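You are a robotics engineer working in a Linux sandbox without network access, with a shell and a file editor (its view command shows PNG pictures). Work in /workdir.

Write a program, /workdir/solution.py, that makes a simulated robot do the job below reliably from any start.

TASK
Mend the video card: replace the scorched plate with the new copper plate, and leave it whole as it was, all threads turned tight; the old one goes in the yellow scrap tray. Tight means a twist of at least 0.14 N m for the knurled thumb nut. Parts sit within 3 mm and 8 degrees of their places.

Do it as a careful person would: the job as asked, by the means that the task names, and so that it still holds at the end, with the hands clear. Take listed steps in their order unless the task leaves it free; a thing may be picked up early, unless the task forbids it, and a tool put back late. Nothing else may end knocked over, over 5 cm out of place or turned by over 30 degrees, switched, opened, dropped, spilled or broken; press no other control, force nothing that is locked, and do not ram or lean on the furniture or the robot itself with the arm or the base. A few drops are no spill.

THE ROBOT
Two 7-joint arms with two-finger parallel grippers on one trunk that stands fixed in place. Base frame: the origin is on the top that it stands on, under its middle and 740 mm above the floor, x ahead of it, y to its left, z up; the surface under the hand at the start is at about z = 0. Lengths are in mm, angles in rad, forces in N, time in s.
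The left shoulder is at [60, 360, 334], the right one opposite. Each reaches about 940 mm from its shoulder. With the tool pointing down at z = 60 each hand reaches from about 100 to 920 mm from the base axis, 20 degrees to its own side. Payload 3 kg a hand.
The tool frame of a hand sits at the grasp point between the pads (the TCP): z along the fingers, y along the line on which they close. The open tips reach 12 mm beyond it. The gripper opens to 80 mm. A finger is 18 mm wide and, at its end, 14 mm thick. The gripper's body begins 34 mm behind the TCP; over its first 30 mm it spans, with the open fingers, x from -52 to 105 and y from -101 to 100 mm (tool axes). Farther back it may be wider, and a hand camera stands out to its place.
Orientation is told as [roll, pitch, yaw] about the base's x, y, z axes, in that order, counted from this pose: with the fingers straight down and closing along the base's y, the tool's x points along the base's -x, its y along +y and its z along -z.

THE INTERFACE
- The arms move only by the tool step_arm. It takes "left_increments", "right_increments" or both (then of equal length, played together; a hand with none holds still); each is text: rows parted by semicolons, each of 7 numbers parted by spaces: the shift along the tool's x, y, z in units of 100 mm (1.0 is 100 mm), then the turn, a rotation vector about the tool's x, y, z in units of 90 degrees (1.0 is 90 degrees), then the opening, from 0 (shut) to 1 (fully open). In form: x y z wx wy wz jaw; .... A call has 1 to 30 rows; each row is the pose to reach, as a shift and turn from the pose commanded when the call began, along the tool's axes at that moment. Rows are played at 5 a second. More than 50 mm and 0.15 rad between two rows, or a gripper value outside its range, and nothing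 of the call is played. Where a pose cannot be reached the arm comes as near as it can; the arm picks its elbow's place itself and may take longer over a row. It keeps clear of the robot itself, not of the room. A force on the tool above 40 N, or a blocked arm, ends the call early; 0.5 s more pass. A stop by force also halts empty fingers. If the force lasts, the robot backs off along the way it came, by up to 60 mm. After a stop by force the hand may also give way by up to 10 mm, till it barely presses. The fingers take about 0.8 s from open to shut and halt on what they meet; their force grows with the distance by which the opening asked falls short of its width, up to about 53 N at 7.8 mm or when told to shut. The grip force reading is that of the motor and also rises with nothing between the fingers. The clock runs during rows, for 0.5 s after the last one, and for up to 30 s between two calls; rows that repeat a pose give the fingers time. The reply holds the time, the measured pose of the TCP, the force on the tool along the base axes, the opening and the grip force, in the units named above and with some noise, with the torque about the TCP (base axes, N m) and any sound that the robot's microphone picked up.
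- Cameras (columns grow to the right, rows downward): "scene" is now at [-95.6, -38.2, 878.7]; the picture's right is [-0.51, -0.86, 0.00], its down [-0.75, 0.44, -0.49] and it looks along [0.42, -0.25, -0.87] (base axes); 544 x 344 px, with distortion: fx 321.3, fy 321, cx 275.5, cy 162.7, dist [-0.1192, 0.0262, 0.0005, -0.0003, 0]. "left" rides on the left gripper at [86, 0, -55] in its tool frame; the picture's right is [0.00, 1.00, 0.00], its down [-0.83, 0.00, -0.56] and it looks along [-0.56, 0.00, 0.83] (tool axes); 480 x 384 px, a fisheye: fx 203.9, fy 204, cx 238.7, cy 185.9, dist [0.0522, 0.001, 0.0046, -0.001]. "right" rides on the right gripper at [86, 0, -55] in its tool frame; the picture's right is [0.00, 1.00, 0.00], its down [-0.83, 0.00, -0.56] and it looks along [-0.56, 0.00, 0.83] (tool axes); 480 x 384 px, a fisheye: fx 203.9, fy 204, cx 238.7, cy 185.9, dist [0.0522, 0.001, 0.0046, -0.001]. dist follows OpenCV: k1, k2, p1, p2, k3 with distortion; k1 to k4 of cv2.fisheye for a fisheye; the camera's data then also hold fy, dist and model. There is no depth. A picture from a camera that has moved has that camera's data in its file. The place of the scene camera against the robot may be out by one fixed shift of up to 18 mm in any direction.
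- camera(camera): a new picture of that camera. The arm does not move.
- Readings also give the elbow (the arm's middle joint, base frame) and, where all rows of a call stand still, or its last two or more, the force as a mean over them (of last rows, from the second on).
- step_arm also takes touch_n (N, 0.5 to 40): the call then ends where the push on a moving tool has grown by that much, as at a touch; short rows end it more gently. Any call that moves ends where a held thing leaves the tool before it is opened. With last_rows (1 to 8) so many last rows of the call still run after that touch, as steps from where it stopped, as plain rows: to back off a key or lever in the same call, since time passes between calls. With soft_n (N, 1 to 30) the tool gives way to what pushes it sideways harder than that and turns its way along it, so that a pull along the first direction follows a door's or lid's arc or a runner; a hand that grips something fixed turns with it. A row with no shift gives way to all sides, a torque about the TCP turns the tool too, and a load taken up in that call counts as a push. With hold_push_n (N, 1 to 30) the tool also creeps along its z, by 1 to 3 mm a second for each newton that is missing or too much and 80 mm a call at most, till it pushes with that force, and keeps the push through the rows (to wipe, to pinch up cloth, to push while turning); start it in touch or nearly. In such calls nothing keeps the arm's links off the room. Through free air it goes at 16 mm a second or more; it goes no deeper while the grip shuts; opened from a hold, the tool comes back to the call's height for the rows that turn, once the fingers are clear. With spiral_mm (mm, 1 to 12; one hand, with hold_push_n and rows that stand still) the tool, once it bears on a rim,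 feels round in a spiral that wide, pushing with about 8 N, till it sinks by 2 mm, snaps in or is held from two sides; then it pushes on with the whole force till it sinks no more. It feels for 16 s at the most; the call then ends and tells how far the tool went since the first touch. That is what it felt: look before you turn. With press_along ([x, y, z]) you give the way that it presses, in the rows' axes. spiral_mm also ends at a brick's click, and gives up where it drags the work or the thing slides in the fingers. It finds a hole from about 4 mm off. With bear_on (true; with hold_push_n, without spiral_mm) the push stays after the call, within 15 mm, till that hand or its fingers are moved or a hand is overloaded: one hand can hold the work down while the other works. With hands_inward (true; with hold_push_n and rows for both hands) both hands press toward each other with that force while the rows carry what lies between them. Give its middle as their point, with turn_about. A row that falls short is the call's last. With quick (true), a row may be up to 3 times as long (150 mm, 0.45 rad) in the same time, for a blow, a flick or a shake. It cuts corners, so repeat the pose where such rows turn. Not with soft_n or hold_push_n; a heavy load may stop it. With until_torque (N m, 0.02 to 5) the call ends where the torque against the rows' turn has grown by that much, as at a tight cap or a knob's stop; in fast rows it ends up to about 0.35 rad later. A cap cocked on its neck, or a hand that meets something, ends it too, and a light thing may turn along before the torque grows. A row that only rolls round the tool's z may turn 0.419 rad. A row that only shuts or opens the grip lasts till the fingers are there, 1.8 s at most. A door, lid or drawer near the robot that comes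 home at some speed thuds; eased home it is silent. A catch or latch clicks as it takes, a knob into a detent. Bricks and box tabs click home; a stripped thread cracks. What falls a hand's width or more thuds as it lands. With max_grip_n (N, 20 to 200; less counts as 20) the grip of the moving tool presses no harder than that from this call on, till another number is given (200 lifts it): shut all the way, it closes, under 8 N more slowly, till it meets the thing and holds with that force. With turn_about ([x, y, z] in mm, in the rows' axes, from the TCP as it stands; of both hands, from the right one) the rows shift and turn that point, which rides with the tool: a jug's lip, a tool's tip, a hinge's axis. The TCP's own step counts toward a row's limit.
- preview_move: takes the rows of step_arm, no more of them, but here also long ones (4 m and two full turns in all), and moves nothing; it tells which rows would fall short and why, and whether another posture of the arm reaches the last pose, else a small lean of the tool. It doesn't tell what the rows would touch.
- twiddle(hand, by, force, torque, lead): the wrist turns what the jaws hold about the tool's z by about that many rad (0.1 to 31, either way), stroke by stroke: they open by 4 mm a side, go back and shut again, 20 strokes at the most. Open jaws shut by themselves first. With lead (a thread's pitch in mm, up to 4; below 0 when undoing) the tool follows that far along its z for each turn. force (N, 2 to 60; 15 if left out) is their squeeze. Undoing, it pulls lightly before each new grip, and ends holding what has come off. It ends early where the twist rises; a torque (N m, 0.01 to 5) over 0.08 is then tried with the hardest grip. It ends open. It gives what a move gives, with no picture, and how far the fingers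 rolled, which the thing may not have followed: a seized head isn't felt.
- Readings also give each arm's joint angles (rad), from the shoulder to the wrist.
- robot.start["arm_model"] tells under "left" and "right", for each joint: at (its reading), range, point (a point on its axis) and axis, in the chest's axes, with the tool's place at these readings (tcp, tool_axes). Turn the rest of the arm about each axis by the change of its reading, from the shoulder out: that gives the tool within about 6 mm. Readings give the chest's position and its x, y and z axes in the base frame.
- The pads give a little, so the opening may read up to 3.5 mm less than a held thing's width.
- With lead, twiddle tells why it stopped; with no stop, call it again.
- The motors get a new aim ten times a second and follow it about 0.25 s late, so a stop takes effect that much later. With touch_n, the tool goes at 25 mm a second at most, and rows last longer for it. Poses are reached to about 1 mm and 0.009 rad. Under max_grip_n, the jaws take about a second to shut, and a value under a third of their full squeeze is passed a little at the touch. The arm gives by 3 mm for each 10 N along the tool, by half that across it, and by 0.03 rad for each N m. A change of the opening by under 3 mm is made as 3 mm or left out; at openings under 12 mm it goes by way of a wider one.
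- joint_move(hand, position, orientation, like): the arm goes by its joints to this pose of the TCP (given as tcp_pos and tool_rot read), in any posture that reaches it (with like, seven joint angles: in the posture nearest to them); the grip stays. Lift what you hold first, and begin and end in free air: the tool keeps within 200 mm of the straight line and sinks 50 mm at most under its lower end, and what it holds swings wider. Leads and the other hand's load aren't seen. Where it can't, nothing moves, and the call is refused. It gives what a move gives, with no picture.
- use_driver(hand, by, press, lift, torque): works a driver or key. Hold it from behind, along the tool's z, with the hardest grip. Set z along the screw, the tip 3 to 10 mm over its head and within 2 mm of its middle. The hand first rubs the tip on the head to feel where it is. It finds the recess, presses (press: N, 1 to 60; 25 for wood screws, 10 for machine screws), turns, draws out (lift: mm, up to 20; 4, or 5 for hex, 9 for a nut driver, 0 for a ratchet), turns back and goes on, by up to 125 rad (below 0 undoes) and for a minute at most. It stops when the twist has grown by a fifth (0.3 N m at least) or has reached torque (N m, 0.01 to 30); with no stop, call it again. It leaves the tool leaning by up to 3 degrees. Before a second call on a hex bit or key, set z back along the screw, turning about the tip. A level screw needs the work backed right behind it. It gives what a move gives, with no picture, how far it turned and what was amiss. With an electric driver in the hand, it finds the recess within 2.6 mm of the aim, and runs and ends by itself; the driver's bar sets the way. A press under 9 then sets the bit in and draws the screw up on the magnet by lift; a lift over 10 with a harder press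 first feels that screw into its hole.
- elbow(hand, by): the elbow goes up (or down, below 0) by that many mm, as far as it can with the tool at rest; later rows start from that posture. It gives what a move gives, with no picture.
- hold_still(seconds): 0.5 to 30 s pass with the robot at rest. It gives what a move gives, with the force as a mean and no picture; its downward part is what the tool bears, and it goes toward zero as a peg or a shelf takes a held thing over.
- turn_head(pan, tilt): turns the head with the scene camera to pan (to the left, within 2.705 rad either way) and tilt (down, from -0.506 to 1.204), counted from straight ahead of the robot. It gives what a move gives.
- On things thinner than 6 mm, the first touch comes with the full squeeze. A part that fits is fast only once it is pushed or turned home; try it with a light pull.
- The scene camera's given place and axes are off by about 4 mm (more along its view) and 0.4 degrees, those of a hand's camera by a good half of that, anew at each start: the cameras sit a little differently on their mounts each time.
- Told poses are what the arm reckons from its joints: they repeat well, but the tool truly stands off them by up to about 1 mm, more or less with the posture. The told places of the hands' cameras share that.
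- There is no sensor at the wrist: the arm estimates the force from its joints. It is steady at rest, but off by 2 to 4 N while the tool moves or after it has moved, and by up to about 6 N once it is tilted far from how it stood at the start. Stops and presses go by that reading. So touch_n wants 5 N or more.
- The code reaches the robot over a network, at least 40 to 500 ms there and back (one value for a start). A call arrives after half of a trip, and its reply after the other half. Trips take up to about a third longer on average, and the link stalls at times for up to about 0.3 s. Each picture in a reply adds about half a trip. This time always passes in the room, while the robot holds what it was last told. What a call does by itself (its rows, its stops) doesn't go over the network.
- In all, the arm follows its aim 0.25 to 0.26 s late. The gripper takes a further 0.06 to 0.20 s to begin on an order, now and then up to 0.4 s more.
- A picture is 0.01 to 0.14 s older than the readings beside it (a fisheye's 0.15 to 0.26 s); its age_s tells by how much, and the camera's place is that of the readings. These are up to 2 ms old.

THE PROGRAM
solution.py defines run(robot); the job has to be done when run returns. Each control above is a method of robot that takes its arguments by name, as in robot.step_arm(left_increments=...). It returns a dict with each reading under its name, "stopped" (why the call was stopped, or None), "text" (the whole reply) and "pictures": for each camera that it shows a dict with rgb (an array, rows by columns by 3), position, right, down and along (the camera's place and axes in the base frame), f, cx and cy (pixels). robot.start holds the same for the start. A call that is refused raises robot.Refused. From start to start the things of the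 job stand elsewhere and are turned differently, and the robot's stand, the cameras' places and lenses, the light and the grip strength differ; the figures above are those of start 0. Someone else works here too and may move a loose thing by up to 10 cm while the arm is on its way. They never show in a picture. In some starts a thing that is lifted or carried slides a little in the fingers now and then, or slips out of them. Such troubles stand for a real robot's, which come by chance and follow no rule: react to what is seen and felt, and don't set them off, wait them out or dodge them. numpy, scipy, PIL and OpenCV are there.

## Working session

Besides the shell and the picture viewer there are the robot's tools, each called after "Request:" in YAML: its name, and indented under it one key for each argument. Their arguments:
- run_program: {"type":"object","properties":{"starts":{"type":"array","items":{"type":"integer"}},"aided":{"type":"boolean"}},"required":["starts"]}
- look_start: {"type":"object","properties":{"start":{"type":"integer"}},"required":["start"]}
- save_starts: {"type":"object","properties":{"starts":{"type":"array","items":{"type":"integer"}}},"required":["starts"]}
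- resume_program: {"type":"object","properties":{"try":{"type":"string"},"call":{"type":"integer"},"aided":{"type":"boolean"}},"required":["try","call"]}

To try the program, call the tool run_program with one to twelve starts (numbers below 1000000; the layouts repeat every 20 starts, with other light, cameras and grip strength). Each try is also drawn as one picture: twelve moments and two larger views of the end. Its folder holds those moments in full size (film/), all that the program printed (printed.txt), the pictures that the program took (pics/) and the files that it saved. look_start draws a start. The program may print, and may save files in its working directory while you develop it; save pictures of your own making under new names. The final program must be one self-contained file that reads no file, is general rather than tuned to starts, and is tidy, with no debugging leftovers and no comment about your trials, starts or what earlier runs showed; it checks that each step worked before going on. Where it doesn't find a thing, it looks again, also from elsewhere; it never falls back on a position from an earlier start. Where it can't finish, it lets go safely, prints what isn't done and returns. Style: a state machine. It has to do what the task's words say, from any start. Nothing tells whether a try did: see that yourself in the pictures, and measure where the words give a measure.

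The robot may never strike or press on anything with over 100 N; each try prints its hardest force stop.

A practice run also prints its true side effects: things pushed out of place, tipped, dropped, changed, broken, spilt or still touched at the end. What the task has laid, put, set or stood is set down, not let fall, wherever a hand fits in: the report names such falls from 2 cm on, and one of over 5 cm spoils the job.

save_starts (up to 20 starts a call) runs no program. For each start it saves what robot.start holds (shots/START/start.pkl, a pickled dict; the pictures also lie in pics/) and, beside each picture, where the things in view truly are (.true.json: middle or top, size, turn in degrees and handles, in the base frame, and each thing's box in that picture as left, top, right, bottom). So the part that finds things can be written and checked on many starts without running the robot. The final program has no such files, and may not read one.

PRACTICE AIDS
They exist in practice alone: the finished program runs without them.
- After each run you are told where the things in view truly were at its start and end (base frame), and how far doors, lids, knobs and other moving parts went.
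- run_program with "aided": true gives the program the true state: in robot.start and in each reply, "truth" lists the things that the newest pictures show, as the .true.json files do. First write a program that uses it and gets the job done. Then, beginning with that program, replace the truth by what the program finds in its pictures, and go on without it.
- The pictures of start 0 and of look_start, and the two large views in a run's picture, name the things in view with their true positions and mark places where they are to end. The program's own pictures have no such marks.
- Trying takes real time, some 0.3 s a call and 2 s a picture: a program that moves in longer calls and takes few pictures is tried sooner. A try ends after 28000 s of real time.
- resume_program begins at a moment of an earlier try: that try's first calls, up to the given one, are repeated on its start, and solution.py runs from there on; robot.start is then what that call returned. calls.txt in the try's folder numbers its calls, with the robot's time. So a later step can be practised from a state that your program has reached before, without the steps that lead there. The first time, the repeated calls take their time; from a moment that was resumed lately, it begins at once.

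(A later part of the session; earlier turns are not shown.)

View /workdir/runs/023_start0/film.png

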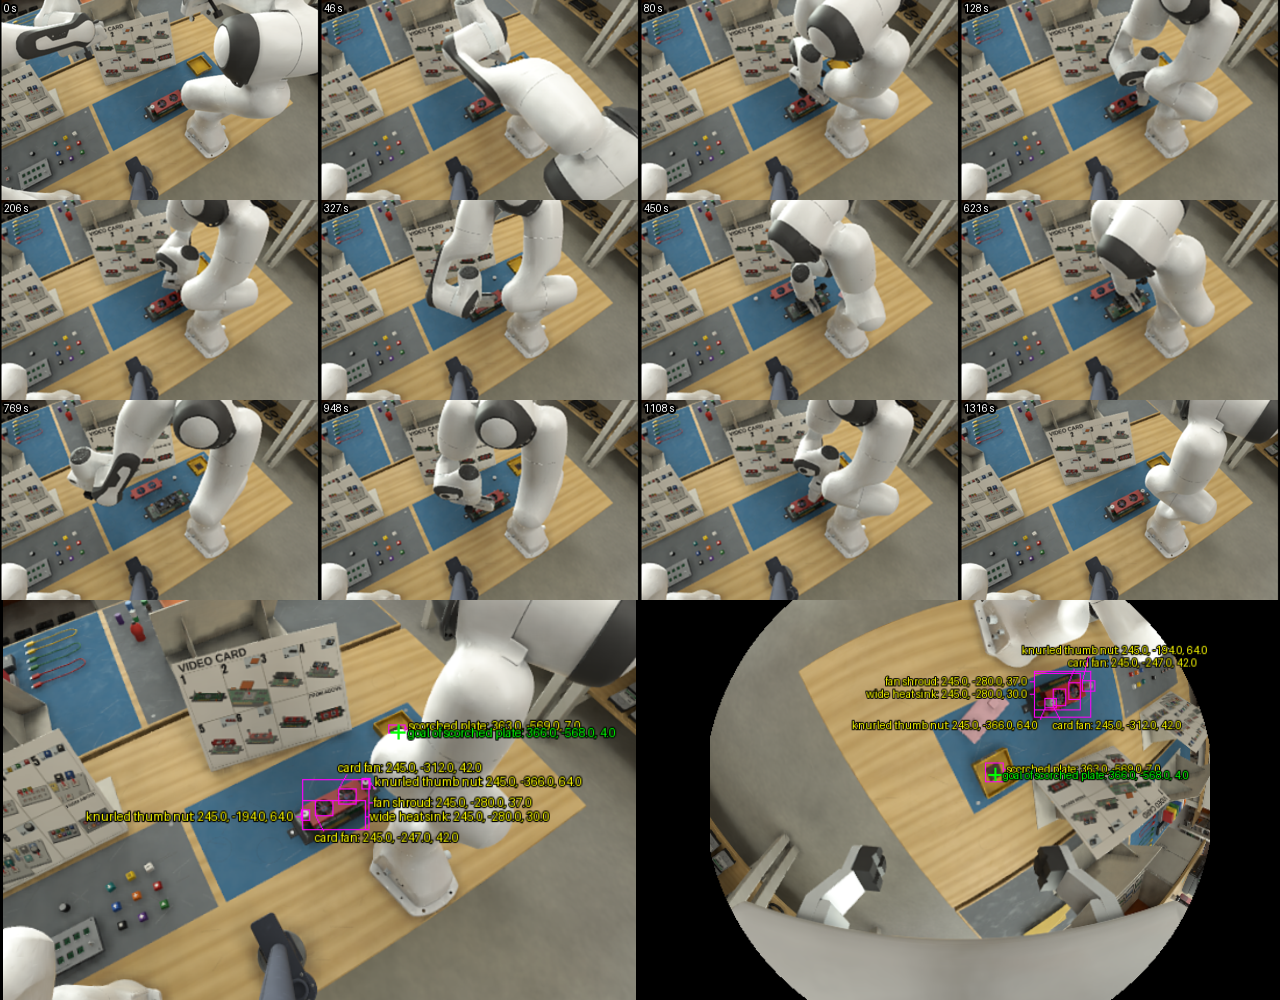

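```bash
cd /workdir; cat tmp/all.txt; sed -n '/== FIT_NEW/,$p' runs/023_start0/trace.txt | grep -v "joint_move\|plans\|preview" | sed 's/the force on the tool changed.*//' | cut -c1-210 | head -120
```

```text
0 right PARK_NUT1 TROUBLE follow failed 2s
0 right PARK_NUT F-/20/8/1s F-/4/-3/1s F-/0/-3/7s F+/9/-8/4s
1 right PARK_NUT1 TROUBLE follow failed 2s
1 right PARK_NUT F-/20/8/10s F-/4/-3/1s F-/0/-3/5s F+/11/-8/5s
2 right PARK_NUT1 TROUBLE follow failed 2s
2 right PARK_NUT F-/19/8/2s F-/4/-3/1s F-/0/-3/9s F+/12/-8/5s
3 right PARK_NUT1 TROUBLE follow failed 1s
3 right PARK_NUT F-/21/8/2s F-/4/-3/1s F-/0/-3/10s F+/10/-8/4s
10 right PARK_NUT1 TROUBLE follow failed 2s
10 right PARK_NUT F-/20/8/2s F-/4/-3/1s F-/0/-3/10s F+/10/-8/4s
11 right SCRAP_OLD_PLATE TROUBLE the arm found no way HIGH 0s
11 left SCRAP_OLD_PLATE TROUBLE the arm found no way HIGH 0s
11 left SCRAP_OLD_PLATE F+/15/15/1s F+/5/-5/4s F+/0/0/7s F+/4/-6/1s F+/3/3/4s F+/3/-2/4s F+/5/3/2s <left>
13 right SCRAP_OLD_PLATE TROUBLE the arm found no way HIGH 0s
13 left SCRAP_OLD_PLATE TROUBLE the arm found no way HIGH 0s
13 left SCRAP_OLD_PLATE F+/17/15/1s F+/5/-5/4s F+/0/0/8s F+/4/-6/1s F+/4/3/5s !n/23/1/2s F-/9/0/2s <left>
14 right SCRAP_OLD_PLATE TROUBLE the arm found no way HIGH 0s
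14 left SCRAP_OLD_PLATE TROUBLE the arm found no way HIGH 0s
14 left SCRAP_OLD_PLATE F+/17/15/1s F+/5/-5/4s F+/0/0/8s F+/4/-6/2s n/5/3/4s F+/5/-2/4s F+/5/3/2s <left>
17 right SCRAP_OLD_PLATE TROUBLE the arm found no way HIGH 0s
17 left SCRAP_OLD_PLATE TROUBLE the arm found no way HIGH 0s
17 left SCRAP_OLD_PLATE F-/17/16/2s F-/2/3/4s F-/0/3/9s F-/7/3/1s F-/0/3/2s !F-/7/1/2s F-/4/2/3s <left>
18 right DONE F+/19/17/1s F+/4/-4/1s F+/0/-4/4s F-/18/2/6s F-/0/3/1s F-/10/0/1s F-/4/0/2s F-/12/0/2s !F+/20/1/7s F-/12/0/1s F-/12/0/1s F+/12/3/8s F+/2/24/6s F+/2/3/7s F+/3/11/1s F+/5/11/0s
4 left DONE F+/15/11/1s F+/1/3/4s F+/0/3/7s F+/3/3/4s F+/0/3/1s F+/4/3/6s F-/12/8/3s !n/13/13/8s F+/7/3/3s n/5/3/3s n/3/3/2s F+/4/3/3s F+/1/14/5s F+/3/11/8s F+/1/12/3s F+/8/9/1s
6 left FIT_NEW_PLATE TROUBLE the arm found no way HIGH 0s
6 right FIT_NEW_PLATE TROUBLE the arm found no way HIGH 0s
6 right FIT_NEW_PLATE F+/15/11/1s F+/1/3/4s F+/0/3/6s F+/5/2/4s F+/0/3/1s F+/3/3/4s F+/3/3/4s F-/12/7/3s <right>
9 left FIT_NEW_PLATE TROUBLE the arm found no way HIGH 0s
9 right SEAT_COOLER TROUBLE the arm found no way HIGH 0s
9 left DONE F+/15/11/1s F+/1/3/3s F+/0/3/4s F+/3/3/4s F+/0/3/1s F+/3/3/2s F-/13/3/3s F-/4/12/4s <right> n/9/5/2s <left> n/4/3/2s n/1/3/2s n/2/3/4s n/2/4/4s F+/4/4/6s F+/1/17/4s F+/8/9/1s
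5 left DONE n/13/24/1s n/4/20/2s n/0/52/3s F+/6/3/4s F+/0/3/1s n/4/3/3s n/2/22/1s n/2/19/4s n/4/0/1s n/2/8/1s n/4/8/1s F-/5/11/2s F-/1/19/4s n/6/20/1s n/2/23/0s n/7/16/0s
7 left DONE n/13/24/1s n/4/20/2s n/0/28/3s F+/6/3/4s F+/0/3/1s F+/4/3/5s n/6/22/1s n/2/19/2s n/2/19/1s n/2/22/1s F+/5/22/2s F+/3/14/2s F+/3/14/4s n/6/15/1s n/1/42/0s n/7/19/0s
8 left DONE n/13/24/1s n/4/20/2s n/0/39/3s F+/5/3/4s F+/0/3/1s n/4/3/3s n/3/16/1s n/2/19/2s n/2/19/1s n/2/16/1s n/4/22/1s F+/3/20/1s F+/1/19/4s n/6/20/1s n/1/42/0s n/7/19/0s
12 left DONE n/13/24/1s n/4/20/2s n/0/28/3s F+/6/3/7s F+/0/3/2s F+/4/3/3s n/6/22/1s n/2/19/2s n/2/19/1s n/2/22/1s F+/5/22/2s F+/3/14/2s F+/3/14/4s n/6/15/1s n/1/42/0s n/7/19/0s
19 right FIT_NEW_PLATE TROUBLE follow failed 2s
19 right FIT_NEW_PLATE n/12/27/1s n/5/5/4s n/3/4/3s n/4/12/1s n/0/88/0s n/2/14/1s n/2/12/1s F+/6/14/5s
15 right PARK_NUT0 TROUBLE follow failed 5s
15 left PARK_NUT0 TROUBLE the arm found no way HIGH 0s
15 left PARK_NUT F-/23/1/2s F-/4/3/1s <left>
16 right UNDO_NUT1 TROUBLE the arm found no way 1s
16 left DONE F+/14/16/1s n/4/3/1s n/0/5/7s <left> n/7/9/2s n/0/9/0s n/1/7/2s n/2/16/1s n/2/11/5s n/3/7/2s n/2/10/1s n/2/7/1s n/1/16/1s n/1/11/1s n/2/12/1s n/1/28/3s n/4/34/0s
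== FIT_NEW_PLATE copper plate right t499
   #241 t502 r rows4  [363.7, -569.0, 115.1] [-0.003, 0.199, 1.567] F [-0.8, -0.9, -0.8] Mz -0.2 w 50.9  
   #275 t561 r rows5  [193.5, -496.5, 54.9] [0.002, 0.201, 0.401] F [-0.7, -1.1, 0.6] Mz -0.24 w 50.9  
   #276 picture 25 copper [193.0, -496.0, 16.0] y-67.0 t0
  fit NEW_PLATE 1 [ 194.91 -496.67   19.      0.     -0.     23.21] q0.94 moved [ 1.14 -0.8   0.    0.   -0.    0.14]
   #277 t563 r rows1  [195.4, -496.2, 42.9] [0.002, 0.202, 0.403] F [-1.8, 0.2, -0.1] Mz -0.11 w 50.9  
   #278 t565 r rows5 {'touch_n': 7} [195.7, -496.8, 28.3] [0.002, 0.201, 0.403] F [-1.3, -1.1, -0.3] Mz -0.11 w 50.9  
   #279 t566 r rows3  [194.7, -496.3, 28.2] [0.002, 0.201, 0.403] F [-0.6, -1.0, 0.4] Mz -0.12 w 50.9  
   #280 t568 r rows3 {'max_grip_n': 200} [194.8, -496.2, 28.1] [0.002, 0.201, 0.409] F [-0.6, -1.0, 0.1] Mz -0.09 w 38.9  
   #281 t570 r rows7 {'touch_n': 14} [194.4, -497.1, 52.9] [0.002, 0.201, 0.409] F [0.0, -1.6, -2.1] Mz -0.18 w 38.9  
   #282 picture 26 copper [193.0, -498.0, 41.0] y-67.0 t0
  fit NEW_PLATE 1 [ 194.93 -497.62   43.42    0.24   -0.86   23.62] q0.76 moved [ 0.36 -0.71 -0.38 -0.05 -0.89  0.21]
  slide 0.83 [ -2.17   0.     9.24   0.   167.59   0.  ]
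   #284 t576 r rows21  [245.4, -281.5, 53.7] [0.002, 0.217, 1.578] F [-1.8, -0.1, 0.0] Mz -0.08 w 38.9  
   #285 picture 27 copper [246.0, -283.0, 42.0] y0.0 t1
  fit NEW_PLATE 1 [ 245.59 -282.69   44.22    0.62   -0.49   90.61] q0.98 moved [-1.32 -0.2   0.01 -0.03 -0.74  0.22]
  slide 1.27 [ -0.88   0.     9.51   0.   166.86   0.  ]
   #286 t579 r rows4 {'touch_n': 7} [245.6, -279.2, 37.3] [-0.004, 0.229, 1.576] F [-1.3, -0.6, 0.0] Mz -0.03 w 38.9  
   #287 t580 r rows3  [245.7, -279.4, 36.1] [-0.004, 0.231, 1.578] F [-0.3, -0.6, -0.4] Mz -0.06 w 38.9  
   #288 t582 r rows7 {'touch_n': 5.0} [245.5, -279.1, 31.4] [-0.004, 0.231, 1.578] F [-3.1, -0.4, -0.3] Mz 0.04 w 38.9  stopped in row 6 (right hand): 
   #289 t592 r rows3 {'hold_push_n': 5.0, 'spiral_mm': 3} [244.9, -278.2, 28.8] [-0.002, 0.229, 1.576] F [-0.6, -0.9, 1.8] Mz -0.11 w 38.9  the right tool went since the first touch: [-0.4, 0.7, -2.4] | stopped
  insert True over -0.67 [ 1.36  0.87 -0.67 -0.11 -0.02  0.04]
   #290 t593 r rows3  [244.8, -278.1, 28.8] [-0.002, 0.229, 1.576] F [-0.9, -0.5, 0.9] Mz -0.13 w 50.9  
   #291 t596 r rows6  [244.6, -278.3, 55.2] [-0.002, 0.229, 1.576] F [-1.2, -1.2, -0.3] Mz -0.04 w 50.9  
   #292 picture 28 copper [245.0, -280.0, 17.0] y0.0 t0
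  fit NEW_PLATE 1 [ 245.86 -280.25   20.     -0.      0.     90.56] q0.75 moved [ 0.61 -0.06  0.    0.   -0.    0.28]
== SEAT_COOLER heat sink right t596
   #293 t598 r rows3  [244.6, -278.4, 114.9] [-0.002, 0.227, 1.576] F [-0.2, -1.2, -0.1] Mz -0.07 w 50.9  
   #297 t604 r rows5  [179.1, -81.4, 63.2] [-0.004, 0.15, -3.136] F [-0.7, 0.1, -0.5] Mz -0.12 w 79.9  
   #298 picture 29 sink [178.0, -80.0, 10.0] y0.0 t0; fan [145.0, -80.0, 22.0] y0.0 t0; fan [211.0, -80.0, 22.0] y0.0 t0; shroud [376.0, -229.0, 15.0] y-90.0 t0
  fit SINK 1 [178.99 -81.62  28.     0.    -0.     0.45] q0.89 moved [ 0.08  0.06  0.   -0.   -0.    0.01]
   #299 t606 r rows1  [178.8, -81.3, 51.1] [-0.002, 0.152, -3.134] F [-1.5, -1.3, 0.9] Mz -0.16 w 79.9  
   #300 t609 r rows11 {'touch_n': 7} [179.2, -81.7, 17.3] [-0.004, 0.15, -3.134] F [-1.8, -1.0, 0.6] Mz -0.08 w 79.9  
   #301 t610 r rows3 {'max_grip_n': 200} [179.1, -81.7, 17.3] [-0.004, 0.148, -3.136] F [-1.5, -0.8, -0.5] Mz -0.08 w 57.8  
   #302 t613 r rows9 {'touch_n': 14} [178.7, -81.9, 54.9] [-0.004, 0.15, -3.134] F [-2.0, -1.5, -3.3] Mz -0.11 w 57.8  
   #303 picture 30 sink [177.0, -81.0, 48.0] y0.0 t0; fan [145.0, -82.0, 60.0] y0.0 t0; fan [210.0, -82.0, 60.0] y0.0 t0; shroud [376.0, -229.0, 15.0] y-90.0 t0
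  fit SINK 1 [178.73 -82.65  67.31   0.12  -0.07   0.33] q0.89 moved [ 0.15 -0.7   1.71 -0.11  0.04 -0.14]
  slide 1.79 [   1.87   -0.    -12.27 -179.5     0.    -13.37]
   #304 t615 r rows3  [179.1, -82.5, 115.6] [-0.002, 0.15, -3.136] F [-0.9, -1.7, -4.2] Mz -0.18 w 57.8  
   #308 t621 r rows4  [245.6, -280.5, 92.3] [0.004, 0.15, 1.579] F [-1.1, -1.3, -3.2] Mz -0.14 w 57.8  
   #309 picture 31 sink [246.0, -279.0, 85.0] y-90.0 t0; fan [245.0, -246.0, 97.0] y-90.0 t0; fan [246.0, -312.0, 97.0] y-90.0 t0; shroud [376.0, -229.0, 15.0] y-90.0 t0
  fit SINK 1 [ 246.43 -280.44  104.03   -0.45    0.03  -89.47] q0.93 moved [-0.07  0.78 -0.68 -0.08 -0.2   0.09]
  slide 1.01 [   1.7     0.    -11.61 -179.53    0.    -13.06]
   #310 t623 r rows3 {'touch_n': 7} [246.0, -281.3, 85.8] [-0.002, 0.143, 1.579] F [-1.2, -1.7, -1.4] Mz -0.09 w 57.8  
   #311 t625 r rows3  [245.9, -280.4, 85.5] [0.004, 0.148, 1.577] F [-0.7, -0.6, -1.5] Mz -0.07 w 57.8  
   #312 t626 r rows3  [245.8, -280.4, 85.7] [0.0, 0.143, 1.572] F [-0.9, -0.9, -1.6] Mz -0.07 w 57.8  
   #313 t628 r rows3  [245.7, -280.7, 86.4] [0.0, 0.143, 1.572] F [-1.0, -0.4, -2.6] Mz -0.04 w 57.8  
   #314 t629 r rows3  [245.4, -280.9, 86.2] [0.0, 0.143, 1.581] F [-1.4, -0.5, -2.3] Mz -0.12 w 57.8  
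   #315 t631 r rows3  [246.0, -281.2, 85.2] [0.002, 0.152, 1.574] F [-0.9, -1.2, -1.2] Mz -0.16 w 57.8  
   #316 t633 r rows8 {'touch_n': 5.0} [245.8, -281.0, 72.8] [0.0, 0.152, 1.574] F [-1.0, -1.1, -1.9] Mz -0.07 w 57.8  
   #317 t637 r rows14 {'touch_n': 5.0} [245.7, -281.1, 37.6] [-0.002, 0.147, 1.575] F [-0.5, -0.4, -1.5] Mz -0.02 w 57.8  stopped in row 14 (right hand): 
  insert True over 1.33 [ 0.23 -0.12  1.33  0.11 -0.1  -0.03]
   #318 t638 r rows3  [245.7, -281.0, 37.7] [-0.002, 0.147, 1.575] F [-0.3, -0.9, 0.6] Mz 0.0 w 79.8  
   #319 t641 r rows8  [245.9, -281.2, 83.0] [-0.004, 0.147, 1.575] F [-0.9, -0.8, -0.4] Mz -0.13 w 79.8  
   #320 picture 32 sink [246.0, -280.0, 30.0] y-90.0 t0; fan [246.0, -247.0, 42.0] y-90.0 t0; fan [246.0, -312.0, 42.0] y-90.0 t0; shroud [376.0, -229.0, 15.0] y-90.0 t0
  fit SINK 1 [ 246.36 -280.41   48.     -0.     -0.    -89.62] q0.83 moved [-0.44  0.57  0.    0.   -0.    0.09]
== SEAT_COOLER shroud right t641
   #321 t643 r rows2  [245.7, -281.2, 114.4] [-0.002, 0.145, 1.575] F [-1.9, -0.4, -1.1] Mz -0.09 w 79.8  
   #349 t691 r rows5  [377.3, -230.2, 63.0] [0.002, 0.0, 1.573] F [-1.0, -1.2, 0.7] Mz -0.04 w 79.8  
   #350 picture 33 sink [246.0, -280.0, 30.0] y-90.0 t0; fan [246.0, -247.0, 42.0] y-90.0 t0; fan [246.0, -312.0, 42.0] y-90.0 t0; shroud [376.0, -229.0, 15.0] y-90.0 t0
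  fit SHROUD 1 [ 376.45 -229.59   29.     -0.     -0.    -89.78] q1.00 moved [-0.69 -0.38  0.   -0.   -0.    0.04]
   #351 t692 r rows1  [376.5, -229.9, 50.6] [0.002, 0.0, 1.574] F [-1.8, -1.3, 0.5] Mz -0.12 w 79.8  
   #352 t695 r rows7 {'touch_n': 7} [376.5, -229.2, 30.0] [0.002, 0.0, 1.574] F [-1.3, -1.2, -0.6] Mz -0.11 w 79.8  
   #353 t697 r rows3 {'max_grip_n': 200} [376.5, -229.3, 30.1] [0.001, 0.0, 1.573] F [-0.8, -0.5, -0.5] Mz -0.11 w 57.1  
   #354 t699 r rows9 {'touch_n': 14} [376.5, -229.8, 67.6] [0.001, 0.0, 1.573] F [-1.9, -0.9, -1.7] Mz -0.18 w 57.1  
   #355 picture 34 sink [246.0, -280.0, 30.0] y-90.0 t0; fan [246.0, -247.0, 42.0] y-90.0 t0; fan [246.0, -312.0, 42.0] y-90.0 t0; shroud [377.0, -229.0, 52.0] y-90.0 t0
  fit SHROUD 1 [ 377.68 -230.06   67.16   -0.05   -0.02  -89.69] q0.97 moved [-0.03  1.18  0.66  0.04 -0.05  0.18]
  slide 0.74 [  0.27  -0.     0.44 180.    -0.    -0.08]
   #356 t701 r rows3  [376.9, -229.6, 115.2] [0.002, 0.0, 1.574] F [-2.2, -1.0, -1.3] Mz -0.11 w 57.1  
   #365 t715 r rows4  [245.5, -280.5, 105.8] [0.002, -0.002, 1.576] F [-2.3, -1.0, 0.8] Mz -0.15 w 57.1  
   #366 picture 35 sink [246.0, -280.0, 30.0] y-90.0 t0; fan [246.0, -247.0, 42.0] y-90.0 t0; fan [246.0, -312.0, 42.0] y-90.0 t0; shroud [246.0, -280.0, 91.0] y-90.0 t0
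  fit SHROUD 1 [ 246.65 -280.98  105.35    0.09    0.11  -89.57] q0.92 moved [ 0.22  1.15 -0.01  0.1   0.07  0.13]
  slide 0.22 [   0.48    0.      0.45 -180.      0.     -0.03]
   #367 t717 r rows3 {'touch_n': 7} [245.6, -280.5, 98.6] [0.002, -0.002, 1.576] F [-0.9, -1.1, -0.6] Mz -0.1 w 57.1  
   #368 t719 r rows3  [246.1, -280.7, 99.0] [-0.003, 0.002, 1.576] F [-1.7, -1.4, 0.0] Mz -0.08 w 57.1  
   #369 t720 r rows3  [245.2, -280.3, 99.0] [-0.003, 0.002, 1.576] F [-0.7, -1.4, 0.0] Mz -0.14 w 57.1  
   #370 t722 r rows3  [245.5, -280.0, 99.7] [0.003, -0.004, 1.575] F [-1.6, -1.6, -0.6] Mz -0.11 w 57.1  
   #371 t723 r rows3  [246.2, -280.3, 98.4] [0.003, -0.002, 1.576] F [-0.3, -1.1, 0.2] Mz -0.11 w 57.1  
   #372 t725 r rows3  [246.4, -280.2, 99.2] [-0.002, 0.003, 1.576] F [-1.6, -0.9, -0.4] Mz -0.15 w 57.1  
   #373 t727 r rows8 {'touch_n': 5.0} [245.6, -280.5, 86.9] [-0.002, 0.003, 1.576] F [-0.7, -1.0, 0.6] Mz -0.15 w 57.1  
   #374 t729 r rows13 {'touch_n': 5.0} [245.7, -280.6, 78.4] [-0.002, 0.003, 1.576] F [-1.4, -1.6, -0.6] Mz -0.21 w 57.1  stops so far: 1 | stopped in row 5 (right hand): the arm was blocked (arm near the robot
   #375 t730 r rows3 {'hold_push_n': 5.0, 'spiral_mm': 3} [245.9, -280.3, 74.9] [0.003, 0.005, 1.574] F [-3.3, -0.8, -2.3] Mz -0.36 w 57.1  stops so far: 2 | stopped in row 3 (right hand): the arm was blocked (
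  insert False over 22.45 [-0.07  0.1  22.45 -0.17 -0.27 -0.1 ]
PRINT Trouble at "put the heat sink and the shroud back": the shroud does not go into its place.
== RECOVER shroud right t730
   #377 t735 r rows14  [375.4, -229.5, 67.7] [0.0, 0.002, 1.574] F [-1.7, -2.0, -1.0] Mz -0.2 w 57.1  stops so far: 2
   #378 t737 r rows6 {'touch_n': 6} [375.9, -230.0, 39.3] [0.0, 0.002, 1.574] F [-1.3, -1.2, -0.2] Mz 0.01 w 57.1  stops so far: 2
   #379 t739 r rows11 {'touch_n': 6} [375.6, -230.3, 29.9] [0.002, 0.002, 1.572] F [-1.3, -0.3, 1.0] Mz 0.01 w 57.1  stops so far: 2 | stopped in row 7 (right hand): 
   #380 t741 r rows3  [375.6, -230.2, 29.9] [0.002, 0.002, 1.574] F [-1.5, -1.9, -0.2] Mz 0.02 w 80.0  stops so far: 2
   #381 t743 r rows6  [375.4, -230.3, 63.1] [0.002, 0.002, 1.574] F [-1.6, -1.2, -0.2] Mz -0.18 w 80.0  stops so far: 2
   #382 picture 36 sink [246.0, -280.0, 30.0] y-90.0 t0; fan [246.0, -247.0, 42.0] y-90.0 t0; fan [246.0, -312.0, 42.0] y-90.0 t0; shroud [376.0, -229.0, 15.0] y-90.0 t0
  fit SHROUD 1 [ 376.76 -230.34   29.     -0.     -0.    -89.62] q1.00 moved [-0.44  1.16  0.   -0.   -0.    0.31]
== SEAT_COOLER shroud right t743
   #383 t745 r rows3  [375.9, -230.6, 115.6] [0.0, -0.002, 1.573] F [-1.7, -0.4, -0.4] Mz -0.12 w 80.0  stops so far: 2
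   #412 t792 r rows5  [376.4, -230.7, 63.0] [0.007, 0.0, -1.562] F [-1.3, -1.6, 1.3] Mz -0.09 w 80.0  stops so far: 2
   #413 picture 37 sink [246.0, -280.0, 30.0] y-90.0 t0; fan [246.0, -247.0, 42.0] y-90.0 t0; fan [246.0, -312.0, 42.0] y-90.0 t0; shroud [376.0, -229.0, 15.0] y-90.0 t0
  fit SHROUD 1 [ 376.51 -230.94   29.     -0.     -0.    -89.56] q0.98 moved [ 0.6  -0.25  0.   -0.   -0.    0.06]
   #414 t793 r rows1  [376.1, -230.9, 51.1] [0.007, 0.0, -1.564] F [-0.7, -0.8, 0.2] Mz -0.13 w 80.0  stops so far: 2
   #415 t796 r rows7 {'touch_n': 7} [376.1, -231.0, 30.2] [0.007, 0.0, -1.562] F [-1.8, -1.1, 0.3] Mz -0.12 w 80.0  stops so far: 2
   #416 t798 r rows3 {'max_grip_n': 200} [375.9, -230.8, 30.2] [0.0, 0.005, -1.562] F [-1.0, -1.3, -0.4] Mz -0.11 w 57.1  stops so far: 2
   #417 t800 r rows9 {'touch_n': 14} [376.7, -231.1, 67.8] [0.0, 0.004, -1.562] F [-1.4, -0.6, -2.2] Mz -0.19 w 57.1  stops so far: 2
   #418 picture 38 sink [246.0, -280.0, 30.0] y-90.0 t0; fan [246.0, -247.0, 42.0] y-90.0 t0; fan [246.0, -312.0, 42.0] y-90.0 t0; shroud [377.0, -230.0, 52.0] y-90.0 t0
  fit SHROUD 1 [ 377.81 -230.74   67.16    0.03    0.03  -89.56] q0.99 moved [-0.49  1.11  0.56 -0.    0.09 -0.07]
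  slide 0.89 [  0.34   0.     0.65   0.   179.81   0.  ]
   #419 t802 r rows3  [376.6, -230.9, 115.0] [-0.003, -0.001, -1.564] F [0.0, -1.3, -1.3] Mz -0.2 w 57.1  stops so far: 2
   #425 t811 r rows4  [246.0, -281.7, 106.4] [-0.002, -0.002, -1.563] F [-1.7, -0.4, -0.2] Mz -0.12 w 57.1  stops so far: 2
   #426 picture 39 sink [246.0, -280.0, 30.0] y-90.0 t0; fan [246.0, -247.0, 42.0] y-90.0 t0; fan [246.0, -312.0, 42.0] y-90.0 t0; shroud [246.0, -280.0, 91.0] y-90.0 t0
  fit SHROUD 1 [ 247.37 -281.46  105.44   -0.21   -0.16  -89.58] q0.95 moved [ 0.12  1.37 -0.31  0.08  0.07 -0.03]
  slide 0.44 [  0.23   0.     0.96   0.   179.88   0.  ]
   #427 t813 r rows3 {'touch_n': 7} [246.0, -281.5, 99.8] [-0.002, -0.002, -1.563] F [-1.6, -1.6, -1.1] Mz -0.07 w 57.1  stops so far: 2
   #428 t815 r rows3  [245.5, -280.6, 99.7] [0.004, 0.005, -1.564] F [-2.1, -1.5, -0.4] Mz -0.1 w 57.1  stops so far: 2
   #429 t816 r rows3  [245.9, -281.4, 99.0] [0.003, 0.007, -1.564] F [-0.5, 0.7, 0.1] Mz -0.03 w 57.1  stops so far: 2
   #430 t818 r rows3  [245.9, -281.4, 99.5] [-0.002, -0.002, -1.573] F [-1.1, 0.4, -0.3] Mz 0.02 w 57.1  stops so far: 2
   #431 t819 r rows3  [245.3, -281.0, 99.4] [-0.001, -0.002, -1.564] F [-0.8, -1.9, 0.5] Mz -0.05 w 57.1  stops so far: 2
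   #432 t820 r rows3  [245.7, -280.5, 99.6] [0.004, 0.005, -1.566] F [-0.6, -0.6, -0.4] Mz 0.01 w 57.1  stops so far: 2
   #433 t823 r rows8 {'touch_n': 5.0} [245.7, -280.7, 87.2] [0.002, 0.007, -1.565] F [-0.8, -1.0, 0.6] Mz -0.03 w 57.1  stops so far: 2
   #434 t826 r rows13 {'touch_n': 5.0} [245.9, -280.9, 52.8] [0.002, 0.002, -1.567] F [0.1, -1.5, 4.3] Mz 0.02 w 57.1  stops so far: 2 | stopped in row 13 (right hand): 
  insert True over -0.16 [-0.18  0.1  -0.16  0.11 -0.01 -0.07]
   #435 t828 r rows3  [245.8, -280.9, 52.8] [0.002, 0.003, -1.567] F [-0.4, -0.5, -0.2] Mz 0.02 w 80.0  stops so far: 2
   #436 t830 r rows6  [245.7, -281.2, 85.5] [-0.018, -0.005, -1.566] F [-1.2, -1.3, 0.0] Mz -0.19 w 80.0  stops so far: 2
```

```bash
cd /workdir; grep "#374\|#375" runs/023_start0/trace.txt; sed -n '/== SET_NUT/,$p' runs/023_start0/trace.txt | grep -v "joint_move\|plans\|preview" | sed 's/the force on the tool changed.*//; s/stops so far: 2//' | cut -c1-250 | head -95
```

```text
   #374 t729 r rows13 {'touch_n': 5.0} [245.7, -280.6, 78.4] [-0.002, 0.003, 1.576] F [-1.4, -1.6, -0.6] Mz -0.21 w 57.1  stops so far: 1 | stopped in row 5 (right hand): the arm was blocked (arm near the robot's body); the commanded pose is now the measured one
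   #375 t730 r rows3 {'hold_push_n': 5.0, 'spiral_mm': 3} [245.9, -280.3, 74.9] [0.003, 0.005, 1.574] F [-3.3, -0.8, -2.3] Mz -0.36 w 57.1  stops so far: 2 | stopped in row 3 (right hand): the arm was blocked (arm near the robot's body); the commanded pose is now the measured one
== SET_NUT second nut right t830
   #438 t832 r rows2  [246.2, -281.2, 115.0] [-0.016, -0.005, -1.564] F [-0.4, -0.9, -0.6] Mz -0.33 w 80.0  
   #444 t849 r rows5  [405.4, -64.1, 58.9] [-0.002, -0.12, -1.569] F [-2.9, -0.6, 1.3] Mz -0.25 w 37.7  
   #445 picture 41 nut [405.0, -64.0, 12.0] y115.0 t0; nut [361.0, -396.0, 12.0] y-2.0 t0
  fit NUT 1 [405.81 -65.63  24.    -0.     0.   -89.9 ] q0.91 moved [ 1.4   0.48  0.   -0.    0.   -0.  ]
   #446 t850 r rows1  [405.2, -64.3, 46.8] [-0.002, -0.12, -1.569] F [-1.6, 0.2, -0.5] Mz -0.31 w 37.7  
   #447 t853 r rows9 {'touch_n': 7} [405.3, -64.5, 16.9] [-0.002, -0.12, -1.569] F [-0.8, -1.1, -0.7] Mz -0.16 w 37.7  
   #448 t855 r rows3 {'max_grip_n': 200} [405.2, -64.5, 16.8] [-0.002, -0.12, -1.569] F [-0.8, -1.2, -0.7] Mz -0.17 w 18.5  
   #449 t858 r rows9 {'touch_n': 14} [405.2, -64.4, 54.5] [-0.002, -0.12, -1.569] F [-1.7, 0.1, -1.7] Mz -0.13 w 18.5  
   #450 picture 42 nut [405.0, -64.0, 50.0] y113.0 t0; nut [361.0, -396.0, 12.0] y-2.0 t0
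  fit NUT 1 [406.15 -66.33  62.32   0.04   0.21 -89.91] q1.00 moved [2.2  0.93 0.62 0.01 0.16 0.  ]
  slide 2.22 [  -0.6     0.     -7.18   -0.   -173.12   -0.  ]
   #452 t863 r rows16  [245.6, -194.9, 93.4] [-0.002, -0.118, -1.569] F [-1.1, 0.0, -1.1] Mz 0.12 w 18.5  
   #453 picture 43 nut [246.0, -195.0, 89.0] y113.0 t0; nut [361.0, -396.0, 12.0] y-2.0 t0
  fit NUT 1 [ 246.44 -194.85  101.88    0.16    0.37  -89.91] q0.94 moved [ 0.2   0.82  1.28 -0.02  0.22 -0.  ]
  slide 1.32 [  -0.6     0.     -7.18   -0.   -173.12   -0.  ]
   #454 t865 r rows3 {'touch_n': 7} [245.1, -195.2, 86.0] [0.0, -0.118, -1.569] F [0.3, 0.1, -0.6] Mz 0.13 w 18.5  
   #455 t866 r rows3  [245.1, -195.2, 86.5] [-0.002, -0.12, -1.561] F [-1.8, -1.1, -0.8] Mz 0.03 w 18.5  
   #456 t868 r rows3  [245.5, -194.3, 86.5] [-0.002, -0.12, -1.569] F [-1.8, -1.9, 0.2] Mz 0.01 w 18.5  
   #457 t870 r rows3  [245.9, -195.4, 85.9] [-0.002, -0.12, -1.569] F [-1.7, -1.2, 0.1] Mz 0.0 w 18.5  
   #458 t871 r rows3  [245.0, -195.5, 86.7] [-0.002, -0.121, -1.56] F [-0.3, -1.4, -1.1] Mz 0.1 w 18.5  
   #459 t872 r rows3  [245.2, -195.0, 86.2] [0.005, -0.124, -1.562] F [-2.0, -1.2, -1.0] Mz 0.04 w 18.5  
   #460 t874 r rows8 {'touch_n': 5.0} [245.1, -194.4, 81.8] [0.005, -0.124, -1.564] F [-1.1, -0.2, -0.5] Mz -0.06 w 18.5   | stopped in row 5 (right hand): 
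   #461 t881 r rows3 {'hold_push_n': 5.0, 'spiral_mm': 3} [245.0, -194.3, 74.8] [0.005, -0.124, -1.571] F [-2.8, 0.0, 1.0] Mz 0.03 w 18.5  the right tool went since the first touch: [0.0, 0.0, 0.0] |  | stopped in row 3 (right hand): it sank and bear
  insert True over 1.00 [-0.86 -0.4   1.    0.28 -0.23 -0.26]
   #462 t882 r rows3  [245.0, -194.3, 74.7] [0.003, -0.124, -1.571] F [-2.8, -0.5, 0.9] Mz 0.02 w 38.5  
   #463 t884 r rows6  [245.2, -194.3, 117.1] [0.003, -0.122, -1.571] F [-0.8, -1.8, -0.1] Mz -0.13 w 38.5  
   #464 picture 44 nut [245.0, -194.0, 68.0] y113.0 t0
  fit NUT 1 [ 246.07 -194.86   81.     -0.     -0.    -89.71] q0.94 moved [ 0.   0.7  0.  -0.   0.  -0. ]
== TIGHTEN_NUT second nut right t884
   #470 t900 r rows3  [245.3, -194.9, 115.2] [-0.002, -0.004, 0.005] F [-0.6, 0.2, -0.7] Mz -0.21 w 38.5  
   #471 picture 45 nut [245.0, -194.0, 68.0] y113.0 t0; nut [361.0, -396.0, 12.0] y-2.0 t0
  fit NUT 1 [ 245.84 -194.8    81.     -0.     -0.    -89.71] q1.00 moved [-0.06  0.46 -0.    0.   -0.    0.  ]
   #472 t902 r rows1  [245.2, -194.9, 103.4] [-0.002, -0.002, 0.005] F [-1.6, -0.9, 1.1] Mz -0.05 w 38.5  
   #473 t904 r rows9 {'touch_n': 7} [245.3, -194.9, 73.0] [-0.002, 0.0, 0.004] F [-2.0, -0.2, 0.0] Mz -0.11 w 38.5  
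   #474 t910 r rows12 {'max_grip_n': 28, 'until_torque': 0.24} [244.5, -193.9, 72.9] [0.0, -0.002, 2.356] F [-3.7, 2.6, -0.3] Mz -0.18 w 18.5  
   #475 t912 r rows3  [244.5, -193.9, 72.9] [0.0, -0.002, 2.353] F [-1.4, -1.8, -0.5] Mz -0.15 w 32.5  
  stroke 3.93 turns 0.63 twist -0.18 -0.15 0
   #476 t915 r rows12  [245.3, -194.7, 73.0] [0.0, -0.005, 0.009] F [-1.3, -1.3, -0.8] Mz 0.04 w 32.5  
   #477 t919 r rows12 {'max_grip_n': 28, 'until_torque': 0.24} [244.6, -193.9, 72.5] [0.0, 0.0, 2.358] F [-4.2, 0.0, 0.8] Mz -0.19 w 18.5  
   #478 t921 r rows3  [245.0, -195.1, 72.6] [0.0, 0.0, 2.358] F [-1.4, -0.3, -0.1] Mz -0.11 w 32.5  
  stroke 3.93 turns 1.25 twist -0.19 -0.11 0
   #479 t924 r rows12  [245.4, -194.9, 71.7] [0.002, 0.0, 0.014] F [-1.6, -0.4, -0.2] Mz -0.15 w 32.5  
   #480 t929 r rows12 {'max_grip_n': 28, 'until_torque': 0.24} [244.6, -193.4, 71.3] [0.0, -0.002, 2.351] F [-4.9, 2.7, 0.3] Mz -0.21 w 18.5  
   #481 t930 r rows3  [245.0, -195.0, 71.3] [0.0, -0.002, 2.361] F [-1.1, 0.3, 0.1] Mz -0.24 w 32.5  
  stroke 3.94 turns 1.88 twist -0.21 -0.24 0
   #482 t934 r rows12  [245.5, -194.8, 71.6] [-0.002, -0.002, 0.01] F [-2.1, -0.2, 0.2] Mz -0.05 w 32.5  
   #483 t938 r rows12 {'max_grip_n': 28, 'until_torque': 0.24} [244.6, -193.7, 71.0] [0.0, -0.004, 2.356] F [-4.0, 3.0, 0.6] Mz -0.09 w 18.5  
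   #484 t940 r rows3  [244.6, -193.7, 70.9] [0.0, -0.002, 2.36] F [-1.9, -1.5, 0.1] Mz -0.11 w 32.5  
  stroke 3.93 turns 2.50 twist -0.09 -0.11 0
   #485 t943 r rows12  [245.8, -194.3, 71.1] [0.0, 0.004, 0.012] F [-1.3, -1.4, -0.9] Mz -0.16 w 32.5  
   #486 t948 r rows12 {'max_grip_n': 28, 'until_torque': 0.24} [244.4, -193.6, 70.7] [0.0, 0.0, 2.356] F [-7.5, 1.7, 3.6] Mz -0.08 w 18.5  
   #487 t950 r rows3  [244.4, -193.6, 70.6] [0.0, 0.0, 2.356] F [-0.3, -0.9, -1.0] Mz -0.14 w 32.5  
  stroke 3.93 turns 3.13 twist -0.08 -0.14 0
   #488 t953 r rows12  [245.3, -194.5, 70.9] [0.0, -0.003, 0.012] F [-1.9, -1.3, -0.2] Mz -0.3 w 32.5  
   #489 t956 r rows12 {'max_grip_n': 28, 'until_torque': 0.24} [245.3, -194.2, 70.8] [0.0, 0.0, -0.443] F [-1.4, -1.3, -0.9] Mz -0.05 w 18.5   | stopped in row 4 (right hand): the torque grew by the amount asked; the commanded pose is now the measure
   #490 t957 r rows3  [245.4, -194.2, 70.8] [0.0, -0.002, -0.44] F [-2.5, 0.0, 0.1] Mz 0.03 w 32.5  
  stroke 0.45 turns 3.20 twist -0.05 0.03 1
   #491 t959 r rows4  [245.0, -195.5, 70.2] [0.002, -0.001, 0.014] F [-0.4, -0.7, -1.1] Mz -0.17 w 32.5  
   #492 t964 r rows12 {'max_grip_n': 45, 'until_torque': 0.24} [244.7, -194.1, 70.0] [-0.002, -0.002, 2.363] F [-5.7, 9.7, -0.6] Mz -0.22 w 19.9  
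   #493 t967 r rows3  [244.8, -194.1, 69.9] [0.0, 0.0, 2.361] F [-1.3, -0.5, 0.2] Mz -0.1 w 31.9  
  stroke 3.93 turns 3.83 twist -0.22 -0.10 0
   #494 t970 r rows12  [245.2, -194.4, 70.7] [0.004, 0.0, 0.016] F [-1.0, -0.4, 1.1] Mz -0.23 w 31.9  
   #495 t976 r rows12 {'max_grip_n': 28, 'until_torque': 0.24} [244.4, -193.5, 69.4] [0.0, -0.002, 2.358] F [-6.2, 5.7, -1.3] Mz -0.28 w 19.9  
   #496 t978 r rows3  [244.4, -193.5, 69.4] [0.0, -0.001, 2.349] F [-1.5, -0.1, -0.3] Mz -0.18 w 31.9  
  stroke 3.93 turns 4.45 twist -0.28 -0.18 0
   #497 t982 r rows12  [245.7, -194.9, 69.8] [0.003, 0.0, 0.017] F [-2.0, -0.7, -0.3] Mz -0.04 w 31.9  
   #498 t986 r rows12 {'max_grip_n': 28, 'until_torque': 0.24} [244.3, -193.2, 69.2] [0.0, -0.003, 2.354] F [-7.7, 4.7, 0.1] Mz -0.1 w 19.9  
   #499 t989 r rows3  [244.3, -193.1, 69.1] [0.002, -0.004, 2.346] F [-1.5, -1.1, -0.3] Mz -0.16 w 31.9  
  stroke 3.93 turns 5.08 twist -0.10 -0.16 0
   #500 t992 r rows12  [245.4, -194.8, 69.1] [0.0, 0.003, 0.018] F [-1.3, -0.9, 0.1] Mz -0.21 w 31.9  
   #501 t995 r rows12 {'max_grip_n': 28, 'until_torque': 0.24} [244.9, -194.6, 68.9] [-0.004, 0.002, -1.597] F [-2.1, 0.8, 0.3] Mz -0.19 w 19.8   | stopped in row 6 (right hand): the torque grew by the amount asked; the commanded pose is now the meas
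   #502 t997 r rows3  [244.9, -194.6, 68.8] [-0.003, 0.002, -1.593] F [-1.4, -2.0, 0.3] Mz -0.18 w 31.8  
  stroke 1.60 turns 5.33 twist -0.19 -0.18 1
   #503 t999 r rows7  [245.2, -194.8, 69.2] [0.0, -0.004, 0.01] F [-2.1, -0.2, 0.2] Mz -0.11 w 31.8  
   #504 t1004 r rows12 {'max_grip_n': 45, 'until_torque': 0.24} [244.6, -193.7, 68.8] [0.002, 0.0, 2.354] F [-5.3, 0.2, 4.5] Mz -0.23 w 19.7  
   #505 t1006 r rows3  [244.6, -193.8, 68.8] [0.0, -0.002, 2.344] F [-1.3, -1.4, -1.3] Mz -0.24 w 31.7  
  stroke 3.93 turns 5.96 twist -0.23 -0.24 0
   #506 t1010 r rows12  [245.1, -194.4, 68.9] [0.0, -0.003, 0.012] F [-2.1, -1.2, -0.5] Mz -0.09 w 31.7  
   #507 t1012 r rows12 {'max_grip_n': 28, 'until_torque': 0.24} [245.5, -194.9, 68.9] [-0.002, -0.005, -0.957] F [1.0, -2.4, -1.0] Mz -0.11 w 19.2   | stopped in row 5 (right hand): the torque grew by the amount asked; the commanded pose is now the m
   #508 t1014 r rows3  [245.6, -194.9, 68.8] [0.0, -0.007, -0.955] F [-1.3, -0.6, -1.0] Mz -0.05 w 32.2  
  stroke 0.96 turns 6.11 twist -0.11 -0.05 1
   #509 t1016 r rows5  [244.8, -194.3, 68.5] [0.0, -0.002, 0.014] F [-1.8, -1.3, -1.3] Mz -0.22 w 32.2  
   #510 t1018 r rows12 {'max_grip_n': 45, 'until_torque': 0.24} [244.2, -194.0, 68.5] [-0.003, -0.002, -0.154] F [-2.3, 0.7, -0.8] Mz -0.18 w 18.5   | stopped in row 3 (right hand): the torque grew by the amount asked; the commanded pose is now the m
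   #511 t1020 r rows3  [244.2, -194.0, 68.4] [-0.004, -0.003, -0.15] F [-0.8, -0.3, -0.5] Mz -0.19 w 32.5  
  stroke 0.16 turns 6.14 twist -0.18 -0.19 2
   #512 t1021 r rows3  [245.5, -194.2, 68.4] [0.0, 0.004, 0.011] F [-0.4, -0.9, -0.3] Mz -0.06 w 32.5  
   #513 t1023 r rows12 {'max_grip_n': 45, 'until_torque': 0.24} [245.0, -194.1, 68.4] [-0.003, 0.002, -0.258] F [0.1, -0.4, 2.7] Mz -0.56 w 18.5   | stopped in row 4 (right hand): the torque grew by the amount asked; the commanded pose is now the mea
   #514 t1025 r rows3  [245.0, -194.1, 68.3] [-0.004, 0.0, -0.244] F [-1.1, -0.3, 0.0] Mz -0.22 w 32.5  
  stroke 0.26 turns 6.18 twist -0.56 -0.22 3
   #515 t1026 r rows3  [245.2, -194.4, 68.3] [0.003, -0.003, 0.023] F [-1.7, -1.1, -1.4] Mz -0.15 w 32.5  
== SET_NUT first nut right t1026
   #516 t1028 r rows3  [245.6, -194.9, 114.9] [0.003, -0.006, 0.018] F [-1.4, -0.1, -1.2] Mz -0.14 w 32.5  
   #522 t1043 r rows5  [361.1, -395.4, 57.5] [0.0, 0.0, 3.14] F [-0.9, -0.3, 1.1] Mz 0.06 w 38.5  
   #523 picture 46 nut [245.0, -194.0, 64.0] y53.0 t0; nut [361.0, -396.0, 12.0] y-2.0 t0
```

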